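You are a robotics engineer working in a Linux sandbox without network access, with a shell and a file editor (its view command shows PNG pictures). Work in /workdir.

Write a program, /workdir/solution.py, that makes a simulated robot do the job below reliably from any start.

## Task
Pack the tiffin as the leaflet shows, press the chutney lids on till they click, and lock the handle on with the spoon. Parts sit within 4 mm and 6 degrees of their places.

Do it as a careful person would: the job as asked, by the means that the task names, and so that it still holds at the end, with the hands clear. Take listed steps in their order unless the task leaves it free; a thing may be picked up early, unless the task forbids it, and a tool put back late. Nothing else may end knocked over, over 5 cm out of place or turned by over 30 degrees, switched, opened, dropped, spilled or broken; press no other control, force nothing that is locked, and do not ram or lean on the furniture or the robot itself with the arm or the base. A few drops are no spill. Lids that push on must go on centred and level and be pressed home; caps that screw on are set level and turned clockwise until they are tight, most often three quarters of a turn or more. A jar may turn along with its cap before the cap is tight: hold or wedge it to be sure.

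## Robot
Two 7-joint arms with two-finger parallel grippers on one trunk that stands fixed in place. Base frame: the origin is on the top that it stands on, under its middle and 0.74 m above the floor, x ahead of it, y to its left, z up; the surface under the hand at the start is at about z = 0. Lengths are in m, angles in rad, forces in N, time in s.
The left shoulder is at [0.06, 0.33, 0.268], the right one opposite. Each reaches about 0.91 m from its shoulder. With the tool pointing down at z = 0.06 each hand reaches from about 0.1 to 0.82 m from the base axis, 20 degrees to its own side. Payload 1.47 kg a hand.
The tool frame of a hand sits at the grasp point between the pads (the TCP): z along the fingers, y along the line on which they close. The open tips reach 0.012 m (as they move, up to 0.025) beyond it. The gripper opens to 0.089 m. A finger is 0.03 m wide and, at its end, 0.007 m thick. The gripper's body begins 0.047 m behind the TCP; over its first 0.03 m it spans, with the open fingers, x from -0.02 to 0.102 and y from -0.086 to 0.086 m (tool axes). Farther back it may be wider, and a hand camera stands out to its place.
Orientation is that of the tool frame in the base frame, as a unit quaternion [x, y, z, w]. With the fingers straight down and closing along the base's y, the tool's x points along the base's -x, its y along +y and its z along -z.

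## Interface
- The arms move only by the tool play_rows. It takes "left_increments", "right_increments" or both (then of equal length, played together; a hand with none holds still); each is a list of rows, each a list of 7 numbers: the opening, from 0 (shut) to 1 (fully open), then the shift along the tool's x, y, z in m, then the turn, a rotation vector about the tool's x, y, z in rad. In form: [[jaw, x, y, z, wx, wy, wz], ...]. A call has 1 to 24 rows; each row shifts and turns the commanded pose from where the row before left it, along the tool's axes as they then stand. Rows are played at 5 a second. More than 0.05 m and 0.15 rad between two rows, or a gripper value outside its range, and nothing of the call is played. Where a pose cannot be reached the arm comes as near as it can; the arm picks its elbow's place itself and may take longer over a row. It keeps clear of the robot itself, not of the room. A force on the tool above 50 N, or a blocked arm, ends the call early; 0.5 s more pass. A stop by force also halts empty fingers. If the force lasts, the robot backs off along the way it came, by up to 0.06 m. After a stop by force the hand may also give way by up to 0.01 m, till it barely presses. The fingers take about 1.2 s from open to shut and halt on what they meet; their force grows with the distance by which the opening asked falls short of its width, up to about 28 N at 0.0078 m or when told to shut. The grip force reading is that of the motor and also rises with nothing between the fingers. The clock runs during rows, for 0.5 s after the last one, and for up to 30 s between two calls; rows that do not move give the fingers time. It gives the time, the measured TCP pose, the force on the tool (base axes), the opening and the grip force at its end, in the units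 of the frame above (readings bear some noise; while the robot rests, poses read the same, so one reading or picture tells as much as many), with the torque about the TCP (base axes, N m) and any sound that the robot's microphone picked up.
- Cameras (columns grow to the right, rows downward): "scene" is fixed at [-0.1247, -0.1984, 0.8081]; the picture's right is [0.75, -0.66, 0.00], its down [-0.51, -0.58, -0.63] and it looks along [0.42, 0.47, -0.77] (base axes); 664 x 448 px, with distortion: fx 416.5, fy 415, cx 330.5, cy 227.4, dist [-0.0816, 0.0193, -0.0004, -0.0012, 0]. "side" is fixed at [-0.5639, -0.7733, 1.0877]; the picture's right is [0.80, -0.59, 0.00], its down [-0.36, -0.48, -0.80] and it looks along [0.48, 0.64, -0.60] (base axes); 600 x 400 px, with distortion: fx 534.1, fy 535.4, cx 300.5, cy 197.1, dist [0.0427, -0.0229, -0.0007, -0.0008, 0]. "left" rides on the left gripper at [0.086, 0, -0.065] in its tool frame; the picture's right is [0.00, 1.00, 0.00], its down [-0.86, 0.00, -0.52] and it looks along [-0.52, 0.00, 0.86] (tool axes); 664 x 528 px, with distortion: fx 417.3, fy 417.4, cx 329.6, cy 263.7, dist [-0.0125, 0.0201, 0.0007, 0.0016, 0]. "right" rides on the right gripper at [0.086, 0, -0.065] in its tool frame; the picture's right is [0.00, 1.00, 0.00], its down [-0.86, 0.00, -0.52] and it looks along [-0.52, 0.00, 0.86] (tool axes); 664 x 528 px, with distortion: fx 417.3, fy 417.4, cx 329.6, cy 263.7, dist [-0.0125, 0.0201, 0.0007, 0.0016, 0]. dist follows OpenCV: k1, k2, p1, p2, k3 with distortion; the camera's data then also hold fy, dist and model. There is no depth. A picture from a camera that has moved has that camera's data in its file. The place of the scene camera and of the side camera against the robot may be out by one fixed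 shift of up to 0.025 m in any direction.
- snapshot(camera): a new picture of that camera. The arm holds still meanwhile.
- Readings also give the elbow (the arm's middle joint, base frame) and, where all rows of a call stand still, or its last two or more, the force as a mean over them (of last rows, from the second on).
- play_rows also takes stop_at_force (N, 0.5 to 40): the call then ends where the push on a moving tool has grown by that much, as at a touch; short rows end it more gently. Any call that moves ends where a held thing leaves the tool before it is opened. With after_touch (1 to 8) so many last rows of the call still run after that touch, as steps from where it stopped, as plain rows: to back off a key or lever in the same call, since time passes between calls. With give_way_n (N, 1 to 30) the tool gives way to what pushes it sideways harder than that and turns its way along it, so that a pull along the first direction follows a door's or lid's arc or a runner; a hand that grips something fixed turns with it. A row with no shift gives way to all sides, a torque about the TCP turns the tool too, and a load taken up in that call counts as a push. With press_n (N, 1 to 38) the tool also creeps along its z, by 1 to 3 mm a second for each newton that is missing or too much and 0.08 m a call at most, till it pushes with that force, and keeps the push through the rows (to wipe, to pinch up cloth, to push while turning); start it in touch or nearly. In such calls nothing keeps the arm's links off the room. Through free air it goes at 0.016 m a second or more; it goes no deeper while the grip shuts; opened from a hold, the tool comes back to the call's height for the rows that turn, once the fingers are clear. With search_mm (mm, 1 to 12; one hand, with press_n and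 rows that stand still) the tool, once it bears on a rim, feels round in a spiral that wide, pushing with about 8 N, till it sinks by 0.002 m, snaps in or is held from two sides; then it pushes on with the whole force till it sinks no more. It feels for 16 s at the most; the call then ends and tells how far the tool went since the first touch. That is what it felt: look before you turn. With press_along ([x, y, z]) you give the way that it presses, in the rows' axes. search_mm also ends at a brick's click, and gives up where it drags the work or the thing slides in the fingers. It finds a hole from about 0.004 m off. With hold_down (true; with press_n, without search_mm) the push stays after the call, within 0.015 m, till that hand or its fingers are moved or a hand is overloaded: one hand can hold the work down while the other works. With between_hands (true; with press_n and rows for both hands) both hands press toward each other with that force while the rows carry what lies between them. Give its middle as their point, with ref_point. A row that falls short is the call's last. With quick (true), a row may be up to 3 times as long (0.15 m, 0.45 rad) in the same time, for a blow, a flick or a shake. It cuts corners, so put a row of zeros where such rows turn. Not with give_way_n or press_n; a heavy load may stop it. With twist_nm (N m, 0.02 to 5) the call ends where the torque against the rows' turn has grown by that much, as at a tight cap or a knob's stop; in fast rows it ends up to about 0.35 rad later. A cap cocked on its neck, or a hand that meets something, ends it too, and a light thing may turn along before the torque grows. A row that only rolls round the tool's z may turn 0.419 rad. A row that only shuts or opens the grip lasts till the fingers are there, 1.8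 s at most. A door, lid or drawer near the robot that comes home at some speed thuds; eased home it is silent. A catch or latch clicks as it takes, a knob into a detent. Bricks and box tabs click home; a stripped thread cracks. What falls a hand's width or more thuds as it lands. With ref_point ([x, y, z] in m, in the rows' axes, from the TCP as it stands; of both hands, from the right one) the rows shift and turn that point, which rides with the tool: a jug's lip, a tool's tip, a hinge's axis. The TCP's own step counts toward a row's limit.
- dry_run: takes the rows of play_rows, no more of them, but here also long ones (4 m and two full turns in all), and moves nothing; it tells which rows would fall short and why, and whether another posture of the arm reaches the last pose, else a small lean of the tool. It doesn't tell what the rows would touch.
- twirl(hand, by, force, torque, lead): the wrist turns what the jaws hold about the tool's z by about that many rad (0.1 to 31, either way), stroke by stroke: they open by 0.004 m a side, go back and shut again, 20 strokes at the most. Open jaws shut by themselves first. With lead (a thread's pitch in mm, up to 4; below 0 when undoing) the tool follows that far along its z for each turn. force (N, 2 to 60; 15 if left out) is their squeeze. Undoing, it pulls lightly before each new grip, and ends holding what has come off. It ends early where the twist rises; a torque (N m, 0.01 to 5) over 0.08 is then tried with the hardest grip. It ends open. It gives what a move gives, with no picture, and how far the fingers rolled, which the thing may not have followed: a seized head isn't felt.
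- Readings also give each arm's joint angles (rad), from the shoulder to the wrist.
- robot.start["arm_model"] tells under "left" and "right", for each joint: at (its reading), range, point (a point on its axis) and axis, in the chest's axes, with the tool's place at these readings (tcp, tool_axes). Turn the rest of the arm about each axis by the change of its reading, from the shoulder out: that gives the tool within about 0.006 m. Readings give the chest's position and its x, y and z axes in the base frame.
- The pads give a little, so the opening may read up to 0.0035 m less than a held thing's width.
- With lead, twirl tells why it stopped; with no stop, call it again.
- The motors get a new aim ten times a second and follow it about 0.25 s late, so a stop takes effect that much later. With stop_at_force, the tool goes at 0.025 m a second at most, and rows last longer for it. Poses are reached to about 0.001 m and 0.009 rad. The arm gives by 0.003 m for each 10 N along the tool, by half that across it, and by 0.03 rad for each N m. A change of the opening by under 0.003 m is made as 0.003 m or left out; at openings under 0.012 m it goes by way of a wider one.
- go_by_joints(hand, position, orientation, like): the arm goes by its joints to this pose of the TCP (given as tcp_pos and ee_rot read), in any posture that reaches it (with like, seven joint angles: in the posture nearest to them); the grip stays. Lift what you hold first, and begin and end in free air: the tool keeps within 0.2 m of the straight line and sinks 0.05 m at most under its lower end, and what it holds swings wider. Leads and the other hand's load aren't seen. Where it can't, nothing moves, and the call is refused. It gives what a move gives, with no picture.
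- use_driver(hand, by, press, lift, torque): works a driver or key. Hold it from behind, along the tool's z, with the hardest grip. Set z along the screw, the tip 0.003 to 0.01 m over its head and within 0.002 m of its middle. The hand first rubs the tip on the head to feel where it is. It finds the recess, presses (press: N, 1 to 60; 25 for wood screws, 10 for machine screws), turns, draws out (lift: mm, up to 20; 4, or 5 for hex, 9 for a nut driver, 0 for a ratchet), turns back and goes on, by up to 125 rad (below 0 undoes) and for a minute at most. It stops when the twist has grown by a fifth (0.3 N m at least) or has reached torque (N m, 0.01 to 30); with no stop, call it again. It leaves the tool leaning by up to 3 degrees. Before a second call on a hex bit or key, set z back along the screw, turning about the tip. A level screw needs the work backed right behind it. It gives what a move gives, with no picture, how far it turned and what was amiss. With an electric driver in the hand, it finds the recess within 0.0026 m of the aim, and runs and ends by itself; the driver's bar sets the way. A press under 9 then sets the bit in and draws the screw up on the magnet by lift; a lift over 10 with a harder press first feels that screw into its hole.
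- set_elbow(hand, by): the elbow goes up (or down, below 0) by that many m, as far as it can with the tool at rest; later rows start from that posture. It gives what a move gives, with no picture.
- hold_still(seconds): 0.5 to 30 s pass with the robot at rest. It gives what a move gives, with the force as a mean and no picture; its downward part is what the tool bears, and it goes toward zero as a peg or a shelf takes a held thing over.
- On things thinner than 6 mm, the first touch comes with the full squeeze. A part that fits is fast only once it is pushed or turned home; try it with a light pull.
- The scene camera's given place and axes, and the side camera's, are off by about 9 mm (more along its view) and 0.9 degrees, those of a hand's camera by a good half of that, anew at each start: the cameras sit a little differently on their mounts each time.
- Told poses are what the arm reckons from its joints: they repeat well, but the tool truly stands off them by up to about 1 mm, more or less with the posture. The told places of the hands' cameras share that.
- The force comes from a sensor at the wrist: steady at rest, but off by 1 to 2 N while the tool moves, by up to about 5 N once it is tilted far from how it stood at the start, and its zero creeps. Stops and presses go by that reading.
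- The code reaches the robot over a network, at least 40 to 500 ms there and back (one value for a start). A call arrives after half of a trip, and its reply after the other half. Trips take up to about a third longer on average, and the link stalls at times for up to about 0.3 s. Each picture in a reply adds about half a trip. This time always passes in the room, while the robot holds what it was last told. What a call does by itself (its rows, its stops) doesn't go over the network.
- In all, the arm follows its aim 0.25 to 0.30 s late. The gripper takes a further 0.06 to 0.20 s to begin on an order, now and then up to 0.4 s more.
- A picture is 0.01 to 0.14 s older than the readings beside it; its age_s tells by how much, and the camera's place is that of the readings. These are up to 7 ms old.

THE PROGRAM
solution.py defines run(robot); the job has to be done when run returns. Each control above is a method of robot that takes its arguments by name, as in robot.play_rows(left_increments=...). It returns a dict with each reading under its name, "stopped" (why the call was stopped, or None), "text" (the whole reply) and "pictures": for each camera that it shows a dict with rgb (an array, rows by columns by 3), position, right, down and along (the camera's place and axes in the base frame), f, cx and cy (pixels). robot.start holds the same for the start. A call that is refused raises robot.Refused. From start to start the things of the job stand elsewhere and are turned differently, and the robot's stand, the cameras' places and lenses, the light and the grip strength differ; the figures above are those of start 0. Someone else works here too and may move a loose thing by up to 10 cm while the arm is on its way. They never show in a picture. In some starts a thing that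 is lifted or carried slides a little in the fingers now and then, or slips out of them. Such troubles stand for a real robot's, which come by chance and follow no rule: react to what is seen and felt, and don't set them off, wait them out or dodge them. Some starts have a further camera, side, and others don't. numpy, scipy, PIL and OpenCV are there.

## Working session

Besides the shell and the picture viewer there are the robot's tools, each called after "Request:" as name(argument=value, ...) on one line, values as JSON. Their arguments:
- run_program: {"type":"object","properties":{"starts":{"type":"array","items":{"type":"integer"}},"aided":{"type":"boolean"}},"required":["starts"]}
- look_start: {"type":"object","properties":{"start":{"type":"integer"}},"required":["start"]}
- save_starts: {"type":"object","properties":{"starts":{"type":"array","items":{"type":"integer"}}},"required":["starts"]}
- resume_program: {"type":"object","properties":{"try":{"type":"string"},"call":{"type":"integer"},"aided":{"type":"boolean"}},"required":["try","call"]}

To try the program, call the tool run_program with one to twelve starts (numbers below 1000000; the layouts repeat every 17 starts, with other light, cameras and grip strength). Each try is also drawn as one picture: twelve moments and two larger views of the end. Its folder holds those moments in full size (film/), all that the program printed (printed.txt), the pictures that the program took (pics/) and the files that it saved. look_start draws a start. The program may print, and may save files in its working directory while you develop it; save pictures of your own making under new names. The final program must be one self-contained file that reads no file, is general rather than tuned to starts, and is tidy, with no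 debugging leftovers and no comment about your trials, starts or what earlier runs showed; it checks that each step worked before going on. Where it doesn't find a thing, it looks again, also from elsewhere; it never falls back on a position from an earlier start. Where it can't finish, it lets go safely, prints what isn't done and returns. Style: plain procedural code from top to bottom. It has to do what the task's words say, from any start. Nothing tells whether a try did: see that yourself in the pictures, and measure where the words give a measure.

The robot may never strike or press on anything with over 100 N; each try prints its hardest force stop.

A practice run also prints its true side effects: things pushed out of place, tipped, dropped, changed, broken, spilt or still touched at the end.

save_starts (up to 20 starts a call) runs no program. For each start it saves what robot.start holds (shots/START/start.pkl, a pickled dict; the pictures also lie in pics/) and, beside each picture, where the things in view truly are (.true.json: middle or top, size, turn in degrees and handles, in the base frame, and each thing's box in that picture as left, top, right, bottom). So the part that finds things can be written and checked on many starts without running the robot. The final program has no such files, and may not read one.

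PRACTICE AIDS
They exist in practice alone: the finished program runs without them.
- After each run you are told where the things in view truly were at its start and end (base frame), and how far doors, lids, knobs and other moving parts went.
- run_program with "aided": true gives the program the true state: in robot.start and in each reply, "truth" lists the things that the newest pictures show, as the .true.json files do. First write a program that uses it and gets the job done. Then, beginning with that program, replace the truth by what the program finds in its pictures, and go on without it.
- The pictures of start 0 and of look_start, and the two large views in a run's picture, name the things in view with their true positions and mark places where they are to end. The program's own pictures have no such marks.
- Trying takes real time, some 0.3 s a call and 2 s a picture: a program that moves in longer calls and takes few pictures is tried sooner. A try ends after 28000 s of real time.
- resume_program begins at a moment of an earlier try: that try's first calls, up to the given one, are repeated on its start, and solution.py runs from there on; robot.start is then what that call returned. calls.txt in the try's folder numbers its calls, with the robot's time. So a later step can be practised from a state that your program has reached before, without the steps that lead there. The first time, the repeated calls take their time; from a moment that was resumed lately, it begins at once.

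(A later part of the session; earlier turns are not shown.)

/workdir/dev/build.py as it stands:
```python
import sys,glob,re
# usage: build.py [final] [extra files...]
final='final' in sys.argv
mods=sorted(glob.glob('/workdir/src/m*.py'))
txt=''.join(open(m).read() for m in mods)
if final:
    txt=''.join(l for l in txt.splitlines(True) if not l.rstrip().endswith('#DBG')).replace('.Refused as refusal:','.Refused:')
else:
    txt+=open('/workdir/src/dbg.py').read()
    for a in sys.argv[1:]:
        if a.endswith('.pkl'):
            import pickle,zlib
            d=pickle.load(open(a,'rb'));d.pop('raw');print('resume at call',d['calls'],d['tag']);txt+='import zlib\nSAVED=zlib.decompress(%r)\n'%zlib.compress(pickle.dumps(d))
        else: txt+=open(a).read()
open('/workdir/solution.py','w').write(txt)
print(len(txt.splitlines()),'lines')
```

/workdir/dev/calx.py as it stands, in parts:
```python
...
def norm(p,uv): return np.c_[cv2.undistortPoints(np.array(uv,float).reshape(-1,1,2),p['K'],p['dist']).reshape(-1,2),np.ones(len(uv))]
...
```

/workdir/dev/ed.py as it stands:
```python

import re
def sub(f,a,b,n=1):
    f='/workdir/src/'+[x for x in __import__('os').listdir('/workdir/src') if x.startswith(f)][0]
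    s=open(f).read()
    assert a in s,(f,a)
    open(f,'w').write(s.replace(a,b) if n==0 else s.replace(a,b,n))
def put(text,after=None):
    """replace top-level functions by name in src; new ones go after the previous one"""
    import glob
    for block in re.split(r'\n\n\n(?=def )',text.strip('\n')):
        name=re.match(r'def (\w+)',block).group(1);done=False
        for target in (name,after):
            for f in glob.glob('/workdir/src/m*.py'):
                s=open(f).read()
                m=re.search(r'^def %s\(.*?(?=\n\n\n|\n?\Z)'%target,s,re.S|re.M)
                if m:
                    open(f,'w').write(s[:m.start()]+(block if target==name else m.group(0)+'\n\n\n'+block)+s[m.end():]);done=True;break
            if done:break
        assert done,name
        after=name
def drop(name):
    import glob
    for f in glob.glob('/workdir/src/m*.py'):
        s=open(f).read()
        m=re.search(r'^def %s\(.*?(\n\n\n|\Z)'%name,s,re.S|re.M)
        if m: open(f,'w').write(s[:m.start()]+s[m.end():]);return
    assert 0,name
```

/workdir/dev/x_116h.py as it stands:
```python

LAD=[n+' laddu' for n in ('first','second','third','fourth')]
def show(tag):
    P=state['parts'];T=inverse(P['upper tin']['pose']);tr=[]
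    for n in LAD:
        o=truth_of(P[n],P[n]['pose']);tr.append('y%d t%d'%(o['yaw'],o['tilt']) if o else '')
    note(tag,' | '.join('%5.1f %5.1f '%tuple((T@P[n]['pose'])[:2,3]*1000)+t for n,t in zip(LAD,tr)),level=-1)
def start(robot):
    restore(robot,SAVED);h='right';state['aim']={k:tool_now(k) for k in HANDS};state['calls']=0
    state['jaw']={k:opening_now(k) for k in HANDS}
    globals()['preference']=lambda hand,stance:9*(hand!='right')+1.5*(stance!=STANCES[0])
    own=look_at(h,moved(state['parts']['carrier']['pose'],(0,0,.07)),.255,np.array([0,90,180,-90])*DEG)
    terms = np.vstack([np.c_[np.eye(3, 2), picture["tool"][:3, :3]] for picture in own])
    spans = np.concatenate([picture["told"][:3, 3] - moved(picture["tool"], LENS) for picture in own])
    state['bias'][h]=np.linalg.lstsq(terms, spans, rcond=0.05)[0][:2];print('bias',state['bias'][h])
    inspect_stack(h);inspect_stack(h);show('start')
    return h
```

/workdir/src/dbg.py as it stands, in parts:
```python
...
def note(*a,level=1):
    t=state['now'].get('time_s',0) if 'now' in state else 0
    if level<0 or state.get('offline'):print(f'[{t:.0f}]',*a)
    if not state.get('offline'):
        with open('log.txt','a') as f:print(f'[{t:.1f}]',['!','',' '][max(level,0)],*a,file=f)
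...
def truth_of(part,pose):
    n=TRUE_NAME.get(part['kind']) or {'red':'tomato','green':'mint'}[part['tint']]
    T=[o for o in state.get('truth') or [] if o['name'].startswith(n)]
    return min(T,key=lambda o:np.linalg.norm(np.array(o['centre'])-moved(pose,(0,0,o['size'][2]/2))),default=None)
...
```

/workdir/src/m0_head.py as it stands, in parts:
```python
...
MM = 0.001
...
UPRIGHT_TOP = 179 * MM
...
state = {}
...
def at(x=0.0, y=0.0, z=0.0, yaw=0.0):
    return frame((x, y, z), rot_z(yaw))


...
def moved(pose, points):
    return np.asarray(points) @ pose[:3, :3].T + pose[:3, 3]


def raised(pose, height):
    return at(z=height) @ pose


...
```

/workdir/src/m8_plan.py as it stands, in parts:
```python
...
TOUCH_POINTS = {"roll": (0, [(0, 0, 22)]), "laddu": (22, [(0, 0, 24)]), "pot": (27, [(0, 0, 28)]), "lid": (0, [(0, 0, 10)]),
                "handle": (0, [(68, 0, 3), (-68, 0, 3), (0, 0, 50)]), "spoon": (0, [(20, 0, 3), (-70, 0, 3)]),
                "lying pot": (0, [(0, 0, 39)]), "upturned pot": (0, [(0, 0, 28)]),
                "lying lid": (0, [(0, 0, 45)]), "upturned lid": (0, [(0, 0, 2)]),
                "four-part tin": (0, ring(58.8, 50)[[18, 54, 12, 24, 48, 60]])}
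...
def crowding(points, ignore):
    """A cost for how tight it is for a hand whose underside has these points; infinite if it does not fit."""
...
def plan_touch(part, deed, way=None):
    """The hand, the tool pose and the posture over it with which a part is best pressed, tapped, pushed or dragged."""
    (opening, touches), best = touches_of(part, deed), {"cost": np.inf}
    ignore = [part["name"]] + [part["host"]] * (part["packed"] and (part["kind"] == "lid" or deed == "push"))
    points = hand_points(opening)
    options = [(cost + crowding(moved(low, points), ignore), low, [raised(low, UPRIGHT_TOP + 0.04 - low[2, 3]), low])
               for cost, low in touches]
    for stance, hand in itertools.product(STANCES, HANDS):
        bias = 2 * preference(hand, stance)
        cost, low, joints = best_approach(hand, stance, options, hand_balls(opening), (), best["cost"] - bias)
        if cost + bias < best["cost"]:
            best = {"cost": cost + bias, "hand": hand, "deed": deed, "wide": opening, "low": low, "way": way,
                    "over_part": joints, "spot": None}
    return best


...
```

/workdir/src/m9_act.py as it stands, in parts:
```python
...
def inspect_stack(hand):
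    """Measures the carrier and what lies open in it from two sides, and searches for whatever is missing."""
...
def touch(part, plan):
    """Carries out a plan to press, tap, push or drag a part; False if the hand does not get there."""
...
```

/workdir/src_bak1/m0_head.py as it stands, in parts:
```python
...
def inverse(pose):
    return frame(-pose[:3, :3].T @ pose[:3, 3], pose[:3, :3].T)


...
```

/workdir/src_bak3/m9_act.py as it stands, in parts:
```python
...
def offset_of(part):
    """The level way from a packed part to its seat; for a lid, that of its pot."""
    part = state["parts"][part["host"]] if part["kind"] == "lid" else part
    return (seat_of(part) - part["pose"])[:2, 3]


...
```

Request:
resume_program(try="083_start116", call=942, aided=true)

```text
start 116: the program ran to its end; ended at 2474 s after 218 calls; force stops 0; side effects: none; picture: runs/084_start116/film.png
truly, at the start (base frame, m): tiffin carrier middle [0.174, 0.013, 0.09], turned -94.0 degrees; two-part tiffin tin middle [0.275, 0.213, 0.025], turned -123.0 degrees; two-part tiffin tin middle [0.262, 0.415, 0.025], turned 47.0 degrees; four-part tiffin tin middle [0.443, 0.289, 0.025], turned -93.0 degrees; shallow tiffin cover middle [0.461, 0.093, 0.009], turned -94.0 degrees; carrying handle middle [0.464, -0.041, 0.025], turned 0.0 degrees; locking spoon middle [0.503, -0.212, 0.019], turned -83.0 degrees; cheela roll middle [0.282, -0.135, 0.015], turned 2.0 degrees; cheela roll middle [0.286, -0.194, 0.015], turned 7.0 degrees; laddu middle [0.259, -0.255, 0.019], turned 94.0 degrees; laddu middle [0.263, -0.317, 0.019], turned 164.0 degrees; laddu middle [0.321, -0.251, 0.019], turned -126.0 degrees; laddu middle [0.325, -0.313, 0.019],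 turned -56.0 degrees; mint chutney pot middle [0.293, -0.002, 0.014], turned 115.0 degrees; tomato chutney pot middle [0.417, -0.187, 0.014], turned 112.0 degrees; chutney pot lid middle [0.582, -0.353, 0.005], turned -109.0 degrees
truly, at the end (base frame, m): tiffin carrier middle [0.173, 0.013, 0.09], turned -92.0 degrees; two-part tiffin tin middle [0.174, 0.013, 0.029], turned -92.0 degrees; two-part tiffin tin middle [0.174, 0.013, 0.073], turned 88.0 degrees; four-part tiffin tin middle [0.174, 0.012, 0.117], turned -92.0 degrees; shallow tiffin cover middle [0.461, 0.093, 0.009], turned -94.0 degrees; carrying handle middle [0.464, -0.041, 0.025], turned 0.0 degrees; locking spoon middle [0.503, -0.212, 0.019], turned -83.0 degrees; cheela roll middle [0.192, 0.013, 0.021], turned -91.0 degrees; cheela roll middle [0.153, 0.013, 0.021], turned 88.0 degrees; laddu middle [0.15, -0.01, 0.112], turned 145.0 degrees; laddu middle [0.15, 0.037, 0.112], turned 133.0 degrees; laddu middle [0.197, 0.037, 0.112], turned 59.0 degrees; laddu middle [0.196, -0.007, 0.112], turned 89.0 degrees; tomato chutney pot middle [0.202, 0.01, 0.068], turned -175.0 degrees; chutney pot lid middle [0.146, 0.012, 0.08], turned 54.0 degrees; chutney pot lid middle [0.202, 0.01, 0.08], turned 12.0 degrees
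bias [-0.0004  0.0001]
[1968] start  20.5  21.8 y94 t35 | -22.3 -24.0 y138 t35 | -24.0  21.2 y88 t35 |  24.4 -22.5 y150 t35
[('tiffin ca', [0.173, 0.013, 0.09], 0), ('two-part ', [0.174, 0.013, 0.029], 0), ('two-part ', [0.174, 0.013, 0.073], 0), ('four-part', [0.174, 0.012, 0.117], 0)]
[2070] 90 s  20.5  21.8 y94 t35 | -22.3 -24.0 y138 t35 | -23.9  21.0 y88 t35 |  24.4 -22.4 y150 t35
[2173] 90 s  20.4  21.7 y94 t35 | -22.4 -24.0 y138 t35 | -23.9  21.1 y88 t35 |  24.3 -22.4 y150 t35
[2173] try 1 cost 3.38 tool x [-0.97  0.26] along 0.0059999999999999975
[2219] after  20.3  21.8 y93 t35 | -22.5 -24.0 y137 t35 | -23.9  21.6 y86 t35 |  24.1 -22.5 y149 t35
[2219] try 2 cost 3.43 tool x [-0.98  0.17] along 0.009999999999999997
[2272] after  19.9  22.0 y92 t35 | -22.9 -24.2 y136 t35 | -24.7  21.6 y75 t35 |  23.8 -22.8 y148 t35
[2272] try 3 cost 3.80 tool x [-0.98  0.17] along 0.009999999999999997
[2319] after  19.7  22.1 y92 t35 | -23.1 -24.3 y135 t35 | -25.0  22.5 y72 t35 |  23.6 -22.9 y148 t35
[2319] try 4 cost 3.86 tool x [-0.94  0.34] along 0.0059999999999999975
[2368] after  19.2  22.4 y90 t35 | -23.6 -24.5 y134 t35 | -25.5  22.4 y64 t35 |  23.3 -23.1 y147 t35
[2368] try 5 cost 4.07 tool x [-0.91  0.42] along 0.0059999999999999975
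[2420] after  19.0  22.5 y90 t35 | -23.8 -24.5 y134 t35 | -25.7  22.9 y59 t35 |  23.0 -23.2 y146 t35
[2420] try 6 cost 4.04 tool x [-0.91  0.42] along 0.0059999999999999975
[2473] after  18.8  22.7 y89 t35 | -24.2 -24.7 y133 t35 | -25.1  22.9 y59 t35 |  22.7 -23.4 y145 t35
```

```bash
cd /workdir; grep -v picture runs/084_start116/log.txt | sed -n '8,200p' | cut -c1-190 | grep -v "^.*seen \(carrier\|upper\|first\|second\|fourth\)" | head -90; for f in /tmp/drift_*.txt; do echo $f; head -24 $f; done
```

```text
[1944.1]   go right [ 1.25 -0.39  0.    2.37  0.    1.16 -0.32] 0.057 None
[1945.4]   route left 0 1
[1947.0]   go left [-1.9   0.    1.9   1.55  0.    1.5   0.  ] 0.266 None
[1947.0]   route right 0 1
[1949.7]   go right [ 1.24 -0.38  0.    2.37 -0.    1.16 -1.84] 0.011 None
[1951.0]   route right 0 1
[1955.9]   go right [ 1.25 -0.39 -0.    2.37 -0.    1.16  1.31] 0.077 None
[1957.2]  track carrier 0.8 moved [-2.2 -1.1 -0.2 -0.   0.  27.1] true [ 0.3 -0.1  1. ] y-0.2 t0/0 inspect
[1957.2]  track upper tin 0.93 moved [ 0.6  0.4  0.3 -0.  -0.   0.9] true [0.7 0.6 0.2] y-0.3 t0/0 inspect
[1957.2]  track first laddu 0.83 moved [-1.6 -0.2  0.  -0.  -0.  -0. ] true [ 0.7  0.4 -1.3] y0.0 t35/0 inspect
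[1957.2]  track second laddu 0.84 moved [-0.3 -1.9  0.   0.  -0.  -0. ] true [-0.3 -0.2 -1.3] y0.0 t35/0 inspect
[1957.2]  track third laddu 0.84 moved [-1.9 -0.9  0.  -0.   0.   0. ] true [-0.1 -0.2 -1.3] y0.0 t35/0 inspect
[1957.2]  track fourth laddu 0.8 moved [ 2.3 -0.3  0.   0.  -0.  -0. ] true [ 0.1 -0.4 -1.3] y0.0 t35/0 inspect
[1957.2]   route left 0 1
[1959.2]   go left [-1.9   0.    1.9   1.55  0.    1.5   0.  ] 0.266 None
[1959.2]   route right 0 1
[1960.2]   go right [ 1.26 -0.38  0.    2.37  0.    1.15  1.29] 0.078 None
[1961.5]   route right 0 1
[1966.4]   go right [ 1.25 -0.38  0.    2.36 -0.    1.15 -1.86] 0.003 None
[1967.7]  track carrier 0.81 moved [ 0.  -0.  -0.1 -0.   0.  -0.2] true [ 0.2 -0.   1.1] y-0.2 t0/0 inspect
[1967.7]  track upper tin 0.93 moved [-0.   0.1 -0.3 -0.  -0.  -0.1] true [0.6 0.5 0.6] y-0.2 t0/0 inspect
[1967.7]  track first laddu 0.8 moved [ 0.1 -0.   0.  -0.  -0.  -0. ] true [ 0.5  0.4 -0.9] y0.0 t35/0 inspect
[1967.7]  track second laddu 0.83 moved [-0.1 -0.1 -0.   0.  -0.   0. ] true [-0.3 -0.1 -0.9] y0.0 t35/0 inspect
[1967.7]  track third laddu 0.83 moved [-0.1  0.1  0.   0.   0.   0. ] true [ 0.  -0.4 -0.9] y0.0 t35/0 inspect
[1967.7]  track fourth laddu 0.81 moved [ 0.1 -0.2  0.   0.  -0.   0. ] true [ 0.  -0.3 -0.9] y0.0 t35/0 inspect
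[1967.7] ! start  20.5  21.8 y94 t35 | -22.3 -24.0 y138 t35 | -24.0  21.2 y88 t35 |  24.4 -22.5 y150 t35
[2060.8]   route left 0 1
[2061.9]   go left [-1.9   0.    1.9   1.55  0.    1.5   0.  ] 0.266 None
[2061.9]   route right 0 1
[2063.0]   go right [ 1.25 -0.38  0.    2.36 -0.    1.15 -1.86] 0.003 None
[2064.2]   route right 0 1
[2069.1]   go right [ 1.26 -0.38 -0.    2.37  0.    1.15  1.29] 0.064 None
[2070.4]  track carrier 0.8 moved [-0.1 -0.1  0.2 -0.   0.   0. ] true [0.3 0.1 0.9] y-0.2 t0/0 inspect
[2070.4]  track upper tin 0.93 moved [ 0.  -0.  -0.  -0.  -0.  -0.5] true [0.7 0.7 0.4] y-0.2 t0/0 inspect
[2070.4]  track first laddu 0.8 moved [-0.  0.  0. -0. -0. -0.] true [ 0.6  0.5 -1.1] y0.0 t35/0 inspect
[2070.4]  track second laddu 0.83 moved [ 0.1  0.   0.   0.  -0.   0. ] true [-0.3 -0.  -1.1] y0.0 t35/0 inspect
[2070.4]  track third laddu 0.82 moved [ 0.1 -0.2  0.  -0.   0.   0. ] true [-0.  -0.1 -1.1] y0.0 t35/0 inspect
[2070.4]  track fourth laddu 0.8 moved [ 0.   0.1  0.   0.  -0.   0. ] true [ 0.1 -0.2 -1.1] y0.0 t35/0 inspect
[2070.4] ! 90 s  20.5  21.8 y94 t35 | -22.3 -24.0 y138 t35 | -23.9  21.0 y88 t35 |  24.4 -22.4 y150 t35
[2163.6]   route left 0 1
[2164.8]   go left [-1.9   0.    1.9   1.55  0.    1.5   0.  ] 0.266 None
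[2164.8]   route right 0 1
[2165.8]   go right [ 1.26 -0.38 -0.    2.37  0.    1.15  1.29] 0.064 None
[2167.1]   route right 0 1
[2172.0]   go right [ 1.25 -0.38  0.    2.36 -0.    1.15 -1.86] 0.01 None
[2173.3]  track carrier 0.81 moved [-0.1  0.1 -0.1 -0.   0.   2.1] true [ 0.4 -0.   1. ] y-0.3 t0/0 inspect
[2173.3]  track upper tin 0.93 moved [-0.   0.   0.2 -0.  -0.  -1. ] true [0.8 0.5 0.3] y-0.3 t0/0 inspect
[2173.3]  track first laddu 0.81 moved [-0.1 -0.1  0.  -0.  -0.  -0. ] true [ 0.8  0.4 -1.2] y0.0 t35/0 inspect
[2173.3]  track second laddu 0.83 moved [-0.1 -0.   0.   0.  -0.  -0. ] true [-0.1 -0.1 -1.2] y0.0 t35/0 inspect
[2173.3]  track third laddu 0.83 moved [ 0.   0.1  0.  -0.   0.   0. ] true [ 0.1 -0.3 -1.2] y0.0 t35/0 inspect
[2173.3]  track fourth laddu 0.8 moved [-0. -0.  0.  0. -0.  0.] true [ 0.2 -0.3 -1.2] y0.0 t35/0 inspect
[2173.3] ! 90 s  20.4  21.7 y94 t35 | -22.4 -24.0 y138 t35 | -23.9  21.1 y88 t35 |  24.3 -22.4 y150 t35
[2173.3] ! try 1 cost 3.38 tool x [-0.97  0.26] along 0.0059999999999999975
[2173.3]  plan third laddu 3.4 right [ 1.2157 -0.289  -0.      2.3175 -0.      1.1131 -0.0632] [ 1.2128 -0.2936 -0.      2.3216 -0.      1.1136 -0.0661] False
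[2173.3]   route left 0 1
[2177.6]   go left [-1.9   0.    1.9   1.55  0.    1.5   0.  ] 0.266 None
[2179.1]   route right 0 1
[2182.0]   go right [ 1.21 -0.29 -0.    2.32 -0.    1.11 -0.07] 0.051 None
[2182.0]   route right 0 1
[2183.3]   go right [ 1.22 -0.29 -0.    2.32 -0.    1.11 -0.06] 0.052 None
[2185.8]   glide [193.6  30.3 197.9] [-0.5  0.2 -0.4  2.4 -3.2 -2.5] [ 0.9 -0.4  0.8] 0.032
[2187.1]  track third laddu 0.64 moved [ 0.  -0.8  0.   0.  -0.  -0. ] true [ 0.1  0.5 -1.2] y0.0 t35/0 pick third laddu
[2189.1]   glide [193.6  30.3 176.9] [-0.3  0.3 -0.1  2.4 -3.2 -2.5] [ 0.8 -0.3  0.7] 0.032
[2192.9]   glide [193.5  30.7 141.8] [-1.1  0.5 -0.4  2.4 -3.2 -2.5] [ 0.9 -0.2  0.7] 0.032
[2192.9]  pick miss [ 0.1 -0.8  0.3]
[2194.5]  grip 0.027 0.0272 2.4 [0.9 0.1 2.8]
[2197.8]  grip 0.0262 0.0272 4.1 [1.4 0.1 3.1]
[2199.8]  said play_rows stopped in row 5 (right hand): the held thing left the tool; the commanded pose is now the measured one
[2199.8]  glide stop [-0.2 -1.   0.5] [ 0.9 -0.1  0.8]
[2200.8]   glide [194.9  28.6 145.3] [-0.1  0.6 -0.6  2.8 -0.4  0. ] [1.  0.2 1.5] 0.0248
[2202.2]  said play_rows stopped in row 2 (right hand): the force on the tool changed by as much as was asked; the commanded pose now lies on the row's line, as far along as the tool got
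[2202.2]  glide stop [-0.1 -0.3  1.2] [0.7 0.  1. ]
[2208.1]   glide [194.8  28.6 235.2] [-0.6  0.2 -0.   2.8 -0.4  0. ] [1.1 0.  0.5] 0.032
[2208.1]   route left 0 1
[2209.3]   go left [-1.9   0.    1.9   1.55  0.    1.5   0.  ] 0.252 None
[2209.3]   route right 0 1
[2211.8]   go right [ 1.26 -0.38 -0.    2.37 -0.    1.15  1.29] 0.05 None
[2213.1]   route right 0 1
[2218.0]   go right [ 1.25 -0.38  0.    2.36  0.    1.15 -1.86] 0.017 None
[2219.2]  track carrier 0.79 moved [ 0.1 -0.   0.2  0.   0.  -2.1] true [0.3 0.  0.7] y-0.2 t0/0 inspect
[2219.2]  track upper tin 0.92 moved [ 0.1 -0.1 -0.1 -0.  -0.   3.3] true [0.6 0.7 0.1] y-0.3 t0/0 inspect
[2219.2]  track first laddu 0.81 moved [-0.1  0.1  0.  -0.  -0.  -0. ] true [-0.3  0.5 -1.4] y0.0 t35/0 inspect
[2219.2]  track second laddu 0.83 moved [-0.1  0.   0.   0.  -0.   0. ] true [-0.2  0.  -1.4] y0.0 t35/0 inspect
[2219.2]  track third laddu 0.81 moved [-1.6 -0.1 -0.  -0.  -0.   0. ] true [-0.1  0.4 -1.4] y0.0 t35/0 inspect
[2219.2]  track fourth laddu 0.8 moved [-0.2 -0.1  0.   0.  -0.   0. ] true [ 0.2 -0.1 -1.4] y0.0 t35/0 inspect
[2219.2] ! after  20.3  21.8 y93 t35 | -22.5 -24.0 y137 t35 | -23.9  21.6 y86 t35 |  24.1 -22.5 y149 t35
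[2219.2] ! try 2 cost 3.43 tool x [-0.98  0.17] along 0.009999999999999997
[2219.2]  plan third laddu 3.4 right [ 1.2119 -0.303  -0.      2.33   -0.      1.1146 -0.1555] [ 1.2096 -0.3077 -0.      2.3342 -0.      1.1151 -0.1752] False
[2219.2]   route left 0 1
[2222.7]   go left [-1.9   0.    1.9   1.55  0.    1.5   0.  ] 0.254 None
/tmp/drift_112.txt
found True
 1523 l  21.9  22.0 |             |             |              tin [ 1.   0.6 91.9]
 1588 l  22.0  22.0 |             |             |              tin [ 1.1  0.7 92.2]
 1708 l  21.8  22.1 | -23.4 -22.2 |             |              tin [ 1.1  0.6 92.1]
 1819 l  21.8  22.2 | -23.2 -22.2 | -22.5  22.9 |              tin [ 1.1  0.6 92.3]
 1931 l  21.9  22.3 | -23.2 -22.1 | -22.5  23.1 |  19.4 -22.3  tin [ 1.1  0.6 92.3]
 1968 l  21.6  22.2 | -23.1 -22.4 | -22.3  23.0 |  19.2 -22.5  tin [ 1.1  0.7 92.1]
 2005 l  21.5  22.3 | -23.0 -22.6 | -22.2  23.0 |  19.8 -22.5  tin [ 1.1  0.7 92.1]
 2061 l  21.3  22.5 | -22.8 -22.7 | -22.1  22.8 |  19.9 -22.2  tin [ 0.8  1.1 92.1]
/tmp/drift_115.txt
found True
 1624 l  21.1  21.7 |             |             |              tin [-0.  -0.1 92.3]
 1734 l  21.3  22.0 | -22.1 -19.3 |             |              tin [ 0.1 -0.2 92.1]
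 1778 l  21.6  22.0 | -21.7 -20.7 |             |              tin [ 0.1 -0.  92.2]
 1897 l  21.7  22.1 | -21.7 -20.8 | -21.5  22.8 |              tin [ 0.1 -0.1 92.2]
 2011 l  21.5  21.7 | -21.7 -20.7 | -21.4  22.7 |  20.0 -18.6  tin [ 0.   0.  92.6]
 2051 l  21.9  22.1 | -21.5 -20.5 | -21.7  22.7 |  20.6 -20.5  tin [ 0.5 -0.9 92.2]
 2106 l  22.0  22.1 | -21.3 -20.5 | -21.9  22.5 |  20.5 -20.6  tin [ 0.6 -0.7 92.2]
/tmp/drift_116.txt
found True
 1503 r  20.6  21.7 |             |             |              tin [ 0.4  0.9 92.4]
 1522 l  20.3  21.9 |             |             |              tin [ 0.6  0.9 92.7]
 1656 l  20.3  21.8 | -22.1 -23.6 |             |              tin [ 0.6  0.8 93.1]
 1778 l  20.2  21.9 | -22.2 -23.8 | -23.8  21.0 |              tin [ 0.7  0.9 92.9]
 1900 l  20.2  21.8 | -22.2 -23.9 | -23.8  20.9 |  24.3 -22.3  tin [ 0.6  0.4 92.7]
 1920 r  20.4  21.6 | -22.3 -24.2 | -23.8  20.4 |  24.4 -22.5  tin [ 0.5  0.4 92.2]
 1962 r  20.2  21.9 | -22.4 -24.1 | -24.0  20.6 |  24.2 -22.2  tin [ 0.6  0.4 92.1]
 2003 r  19.9  22.2 | -22.5 -24.1 | -24.2  20.7 |  22.7 -22.3  tin [ 0.6  0.3 92.4]
 2042 r  19.8  22.1 | -22.7 -24.2 | -24.3  20.3 |  22.6 -22.6  tin [ 0.6  0.3 92.2]
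 2088 r  19.7  22.2 | -23.0 -24.3 | -24.5  20.5 |  22.3 -22.7  tin [ 0.6  0.4 92.2]
 2130 r  19.9  20.8 | -23.1 -24.3 | -24.5  20.5 |  22.2 -22.7  tin [ 0.6  0.3 92.1]
 2169 r  20.0  20.7 | -22.6 -22.3 | -24.4  20.5 |  22.0 -22.9  tin [ 0.6  0.4 92.3]
 2222 r  19.7  20.9 | -22.8 -22.1 | -25.1  20.1 |  21.8 -23.1  tin [ 0.6  0.6 92. ]
 2270 r  19.7  20.7 | -22.9 -22.2 | -25.2  20.0 |  21.5 -23.2  tin [ 0.6  0.6 92.1]
 2317 r  19.3  21.4 | -23.3 -22.1 | -25.4  20.4 |  21.2 -23.1  tin [ 0.6  0.4 92.4]
 2360 r  20.5  20.1 | -23.5 -22.2 | -25.5  20.8 |  20.9 -23.4  tin [ 0.7  0.5 92.3]
 2404 r  20.3  20.3 | -23.8 -22.5 | -25.9  20.5 |  20.7 -23.6  tin [ 0.6  0.5 92.3]
 2450 r  20.0  20.6 | -23.9 -22.4 | -25.6  20.5 |  20.5 -23.6  tin [ 0.7  0.4 92.2]
 2497 r  19.8  20.7 | -24.4 -22.5 | -25.5  22.0 |  20.1 -23.8  tin [ 0.7  0.3 92.3]
 2537 r  19.8  20.6 | -24.4 -22.7 | -25.6  21.8 |  21.1 -22.0  tin [ 0.7  0.3 92. ]
 2581 r  19.5  21.0 | -21.8 -22.4 | -25.6  22.4 |  21.1 -21.7  tin [ 0.6  0.3 92.5]
 2632 r  19.3  21.0 | -22.1 -22.8 | -26.3  21.9 |  20.8 -22.1  tin [ 0.6  0.2 92.1]
 2673 r  22.9  22.3 | -22.3 -22.8 | -26.2  22.0 |  20.5 -22.0  tin [ 1.2  0.8 92.3]
/tmp/drift_117.txt
found True
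 1724 l             | -21.6 -21.2 |             |              tin [-1.2 -0.7 92.1]
 1851 l  22.8  21.4 | -21.6 -21.4 |             |              tin [-1.3 -0.8 92. ]
 1966 l  22.6  21.2 | -21.6 -21.3 |             |  24.3 -19.7  tin [-1.2 -0.7 92.4]
 2005 l  22.7  21.6 | -22.0 -21.2 |             |  24.8 -19.9  tin [-1.1 -0.7 92.4]
 2047 l  22.8  21.8 | -22.4 -21.3 |             |  21.3 -22.3  tin [-1.1 -0.6 92.2]
 2158 l  22.8  21.9 | -22.4 -21.4 | -19.6  25.9 |  23.0 -19.3  tin [-1.2  0.  92.3]
 2196 l  22.9  22.1 | -22.4 -21.3 | -21.8  22.8 |  23.1 -19.2  tin [-1.2 -0.  92.4]
 2243 l  23.0  22.4 | -22.9 -21.4 | -21.5  22.8 |  21.3 -22.1  tin [-1.1 -0.2 92.3]
 2299 l  23.1  22.6 | -23.1 -21.2 | -21.4  23.0 |  22.9 -19.2  tin [-0.8 -0.7 92.2]
 2343 l  23.2  23.1 | -23.4 -21.3 | -21.0  23.0 |  23.3 -21.7  tin [-0.7 -0.8 92.1]
 2399 l  23.2  23.1 | -23.5 -21.3 | -20.9  22.9 |  23.4 -21.6  tin [-0.8 -0.8 92.2]
/tmp/drift_118.txt
found True
 1631 r  20.8  23.3 |             |             |              tin [ 0.2 -1.3 92.5]
 1762 r  20.7  23.4 | -22.7 -21.5 |             |              tin [ 0.2 -1.3 92.2]
 1782 l  20.9  23.3 | -22.6 -21.8 |             |              tin [ 0.1 -1.3 91.7]
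 1914 l  21.0  23.4 | -22.8 -21.8 | -22.7  21.4 |              tin [-0.  -1.3 91.6]
 1964 l  20.8  23.4 | -23.0 -21.9 | -22.7  21.4 |              tin [ 0.1 -1.2 91.6]
 2011 l  20.7  23.3 | -22.9 -21.8 | -22.8  21.5 |              tin [ 0.2 -1.2 91.9]
 2060 l  20.7  23.4 | -23.0 -21.8 | -22.9  21.4 |              tin [ 0.2 -1.2 91.8]
 2114 l  20.7  23.4 | -22.9 -21.8 | -22.8  21.4 |              tin [ 0.2 -1.2 91.7]
 2254 l  20.8  23.5 | -23.0 -21.9 | -22.8  21.5 |  22.5 -22.0  tin [ 0.2 -1.1 91.7]
 2314 l  20.6  23.5 | -23.1 -22.0 | -22.9  21.4 |  22.8 -22.2  tin [ 0.5 -0.9 91.6]
/tmp/drift_119.txt
found True
LOST upper tin
LOST upper tin
LOST upper tin
LOST upper tin
LOST upper tin
LOST upper tin
 1970 l  21.6  22.2 | -22.4 -20.7 | -20.1  21.3 |              tin [-0.9 -0.7 92.4]
 2089 l  21.7  22.2 | -22.5 -20.7 | -20.2  21.3 |  22.1 -23.0  tin [-0.9 -0.6 92.2]
 2144 l  21.8  22.0 | -22.6 -20.7 | -20.2  21.2 |  22.2 -22.9  tin [-0.9 -0.5 92.2]
```

```bash
cd /workdir; cat > /tmp/e.py <<'EOF'
exec(open('dev/ed.py').read())
sub('m8',"""    options = [(cost + crowding(moved(low, points), ignore), low, [raised(low, UPRIGHT_TOP + 0.04 - low[2, 3]), low])
               for cost, low in touches]
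""","""    rolling = way / np.linalg.norm(way) if part["kind"] == "laddu" else np.zeros(2)
    options = [(cost + crowding(moved(low, points), ignore) + 6 * (low[:2, 0] @ rolling) ** 2, low,
                [raised(low, UPRIGHT_TOP + 0.04 - low[2, 3]), low]) for cost, low in touches]
""")
EOF
python3 /tmp/e.py; grep -n -B3 -A22 "^def drag" src/m9_act.py | cut -c1-200; grep -n -A26 "^def touch" src/m9_act.py | cut -c1-200
cat > dev/x_116.py <<'EOF'
def run(robot):
    h=start(robot);P=state['parts'];L=[P[n] for n in LAD];home=[p['place'].copy() for p in L];rng=np.random.default_rng(2)
    def rel(p):return (inverse(P['upper tin']['pose'])@p['pose'])[:2,3]*1000
    for i in range(24):
        k=(i+2)%4;p=L[k];op=(22,15)[(i//4)%2]
        TOUCH_POINTS['laddu']=(op,[(0,0,24 if op==22 else 27)])
        while i:
            p['place']=at(*rng.uniform(-2.5,2.5,2)*MM)@home[k]
            if 2.2*MM<np.linalg.norm(offset_of(p))<4*MM:break
        a=rel(p);way=offset_of(p);R=P['upper tin']['pose'][:2,:2].T;w=R@way*1000
        plan=plan_touch(p,'drag',way)
        if plan['cost']==np.inf:note('no plan',a,w,level=-1);continue
        ang=np.degrees(np.arcsin(abs(plan['low'][:2,0]@way)/np.linalg.norm(way)))
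        ok=touch(p,plan);inspect_stack(h);b=rel(p);o=truth_of(p,p['pose'])
        note(f"op{op} {a.round(1)} want {w.round(1)} got {(b-a).round(1)} miss {np.linalg.norm(b-a-w):.1f} ang {ang:.0f} cost {plan['cost']:.1f} t{o['tilt']} {ok}",level=-1)
    show('end')
EOF
python3 dev/build.py dev/s116.pkl dev/x_116h.py dev/x_116.py
```

```text
459-        lid.update(fast=True, tries=0)
460-
461-
462:def drag(part, hand, way):
463-    """Bears lightly on the part that the shut fingers touch, and draws it along a level way."""
464-    goal, free = tool_now(hand)[:2, 3] + way, force_now(hand)
465-    for _ in range(6):
466-        if (force_now(hand) - free)[2] < 1.3:
467-            urge(hand, (0, 0, -(0.4 if part["kind"] == "laddu" else 0.8) * MM))
468-            note("bear", force_now(hand) - free)  #DBG
469-    for _ in range(4):
470-        rest = 0.7 * (goal - tool_now(hand)[:2, 3])
471-        rows = 3 + int(np.linalg.norm(rest) / (2 * MM))
472-        if not urge(hand, (*rest, 0), rows, stop_at_force=4 if part["kind"] in FOOD else 14):
473-            return
474-        note("drag", ((goal - tool_now(hand)[:2, 3]) * 1000).round(1), force_now(hand))  #DBG
475-    urge(hand, (*-shortfall(hand)[:2], 0), 2)
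476-
477-
478-def push_roll(roll, hand):
479-    """Pushes a roll in to its goal with the back of the finger that stands between it and the tin's wall."""
480-    start, goal = state["aim"][hand], goal_of(roll)
481-    for _ in range(2):
482-        beside = moved(inverse(goal), tool_now(hand)[:3, 3])[1]
483-        way = np.sign(beside) * (26.4 * MM + opening_now(hand) / 2) - beside
484-        note("push", round(way * 1000, 1), force_now(hand))  #DBG
490:def touch(part, plan):
491-    """Carries out a plan to press, tap, push or drag a part; False if the hand does not get there."""
492-    hand, low = plan["hand"], plan["low"]
493-    set_jaw(hand, plan["wide"])
494-    if not (go_empty(hand, plan["over_part"]) and within_reach(hand, [low])):
495-        return False
496-    if glide(hand, raised(low, 0.016), 3 * MM, 4):
497-        low = at(*shortfall(hand)) @ low
498-        if plan["deed"] == "tap":
499-            for height in (-4, 12, -4):
500-                glide(hand, raised(low, height * MM), 5 * MM, 4)
501-        elif plan["deed"] == "push":
502-            if glide(hand, low, 1.5 * MM, 2.5):
503-                push_roll(part, hand)
504-        elif not (glide(hand, raised(low, 4 * MM), 0.7 * MM, 2.5) and glide(hand, raised(low, -5 * MM), 0.4 * MM, 2)):
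505-            if plan["deed"] == "press":
506-                press_lid(part, hand)
507-            else:
508-                drag(part, hand, plan["way"])
509-                part.update(pose=at(*plan["way"]) @ part["pose"], lost=not part["packed"])
510-    rise_to(hand, height_of(hand, plan["over_part"]))
511-    return True
512-
513-
514-def is_seated(part):
515-    """Whether a part is packed and needs no setting right; the more often that was tried, the more is let pass."""
516-    if not (part["packed"] and part["fast"]):
resume at call 942 116
2349 lines
```

Request:
resume_program(try="083_start116", call=942, aided=true)

```text
start 116: the program ran to its end; ended at 2955 s after 523 calls; force stops 0; side effects: none; picture: runs/085_start116/film.png
truly, at the start (base frame, m): tiffin carrier middle [0.174, 0.013, 0.09], turned -94.0 degrees; two-part tiffin tin middle [0.275, 0.213, 0.025], turned -123.0 degrees; two-part tiffin tin middle [0.262, 0.415, 0.025], turned 47.0 degrees; four-part tiffin tin middle [0.443, 0.289, 0.025], turned -93.0 degrees; shallow tiffin cover middle [0.461, 0.093, 0.009], turned -94.0 degrees; carrying handle middle [0.464, -0.041, 0.025], turned 0.0 degrees; locking spoon middle [0.503, -0.212, 0.019], turned -83.0 degrees; cheela roll middle [0.282, -0.135, 0.015], turned 2.0 degrees; cheela roll middle [0.286, -0.194, 0.015], turned 7.0 degrees; laddu middle [0.259, -0.255, 0.019], turned 94.0 degrees; laddu middle [0.263, -0.317, 0.019], turned 164.0 degrees; laddu middle [0.321, -0.251, 0.019], turned -126.0 degrees; laddu middle [0.325, -0.313, 0.019], turned -56.0 degrees; mint chutney pot middle [0.293, -0.002, 0.014], turned 115.0 degrees; tomato chutney pot middle [0.417, -0.187, 0.014],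 turned 112.0 degrees; chutney pot lid middle [0.582, -0.353, 0.005], turned -109.0 degrees
truly, at the end (base frame, m): tiffin carrier middle [0.173, 0.013, 0.09], turned -92.0 degrees; two-part tiffin tin middle [0.174, 0.013, 0.029], turned -92.0 degrees; two-part tiffin tin middle [0.173, 0.013, 0.073], turned 88.0 degrees; four-part tiffin tin middle [0.173, 0.012, 0.117], turned -92.0 degrees; shallow tiffin cover middle [0.461, 0.093, 0.009], turned -94.0 degrees; carrying handle middle [0.464, -0.041, 0.025], turned 0.0 degrees; locking spoon middle [0.503, -0.212, 0.019], turned -83.0 degrees; laddu middle [0.152, -0.01, 0.112], turned 141.0 degrees; laddu middle [0.15, 0.033, 0.112], turned 129.0 degrees; laddu middle [0.198, 0.036, 0.112], turned 79.0 degrees; laddu middle [0.195, -0.011, 0.112], turned 88.0 degrees; melamine tray middle [0.288, -0.222, 0.006], turned -86.0 degrees
bias [-0.0002  0.0002]
[1967] start  20.4  21.8 y94 t35 | -22.3 -23.9 y138 t35 | -23.9  21.1 y88 t35 |  24.3 -22.3 y150 t35
[2008] op22 [-23.9  21.1] want [1.6 0.7] got [3.  1.8] miss 1.8 ang 31 cost 3.0 t35 True
[2048] op22 [ 24.2 -22.4] want [-3.8 -0.9] got [-3.5  0.6] miss 1.5 ang 18 cost 3.8 t35 True
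[2090] op22 [20.2 22. ] want [ 3.1 -2.3] got [ 2.7 -2.7] miss 0.6 ang 17 cost 1.6 t35 True
[2130] op22 [-22.7 -24.1] want [0.8 3.1] got [1.1 3.5] miss 0.5 ang 8 cost 2.4 t35 True
[2172] op15 [-21.  23.] want [-2.6 -0.4] got [-1.9 -0.1] miss 0.8 ang 8 cost 1.1 t35 True
[2211] op15 [ 20.4 -22.1] want [ 1.5 -1.8] got [ 0.5 -0.7] miss 1.4 ang 2 cost 0.9 t35 True
[2251] op15 [22.5 19.4] want [-1.2  3.3] got [-1.3  2.6] miss 0.7 ang 4 cost 0.6 t35 True
[2291] op15 [-22.  -20.6] want [-0.9 -3.2] got [-0.3 -2.6] miss 0.9 ang 4 cost 1.0 t35 True
[2334] op22 [-23.3  23.3] want [ 3.  -0.1] got [0.8 0.2] miss 2.3 ang 4 cost 2.3 t35 True
[2375] op22 [ 20.5 -23. ] want [0.3 2.9] got [1.2 3. ] miss 0.8 ang 11 cost 1.5 t35 True
[2416] op22 [20.7 22.2] want [-1.  -2.4] got [-0.4 -2.7] miss 0.7 ang 10 cost 2.1 t35 True
[2456] op22 [-22.4 -23.3] want [-1.3  3. ] got [-0.2  2.6] miss 1.2 ang 6 cost 1.3 t35 True
[2499] op15 [-22.7  23.9] want [ 1.2 -2.6] got [ 1.1 -2.6] miss 0.1 ang 13 cost 2.1 t35 True
[2541] op15 [ 21.3 -20.2] want [ 2.2 -2.3] got [ 3.4 -2.6] miss 1.2 ang 4 cost 0.8 t35 True
[2582] op15 [20.  19.8] want [3.3 2.2] got [2.7 2.2] miss 0.6 ang 3 cost 0.7 t35 True
[2628] op15 [-23.  -21.1] want [ 1.5 -1.9] got [ 1.6 -1.6] miss 0.4 ang 1 cost 0.8 t35 True
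[2669] op22 [-22.3  21.6] want [-2.3 -1.8] got [-0.7 -1. ] miss 1.9 ang 15 cost 1.3 t35 True
[2710] op22 [ 24.4 -22.9] want [-1.   2.7] got [0.1 2.7] miss 1.1 ang 14 cost 2.6 t35 True
[2752] op22 [22.2 22.3] want [-1.3  2.1] got [-0.4  1.5] miss 1.1 ang 2 cost 1.0 t35 True
[2794] op22 [-21.8 -22.7] want [-2.4 -0.9] got [-0.  -0.5] miss 2.5 ang 9 cost 2.2 t35 True
[2838] op15 [-23.4  20.8] want [-1.4  2.8] got [-0.4  2.6] miss 1.0 ang 3 cost 1.3 t35 True
[2878] op15 [ 24.1 -20.4] want [-2.5 -1. ] got [-1.3 -0.1] miss 1.6 ang 14 cost 2.5 t35 True
[2917] op15 [21.3 24.1] want [ 1.7 -1.8] got [ 1.5 -1.5] miss 0.4 ang 8 cost 0.9 t35 True
[2955] op15 [-22.4 -23.3] want [ 2.5 -0.1] got [2.7 0.1] miss 0.3 ang 2 cost 1.4 t35 True
[2955] end  22.7  22.9 y88 t35 | -19.7 -23.2 y129 t35 | -24.5  23.8 y79 t35 |  22.4 -20.8 y141 t35
```

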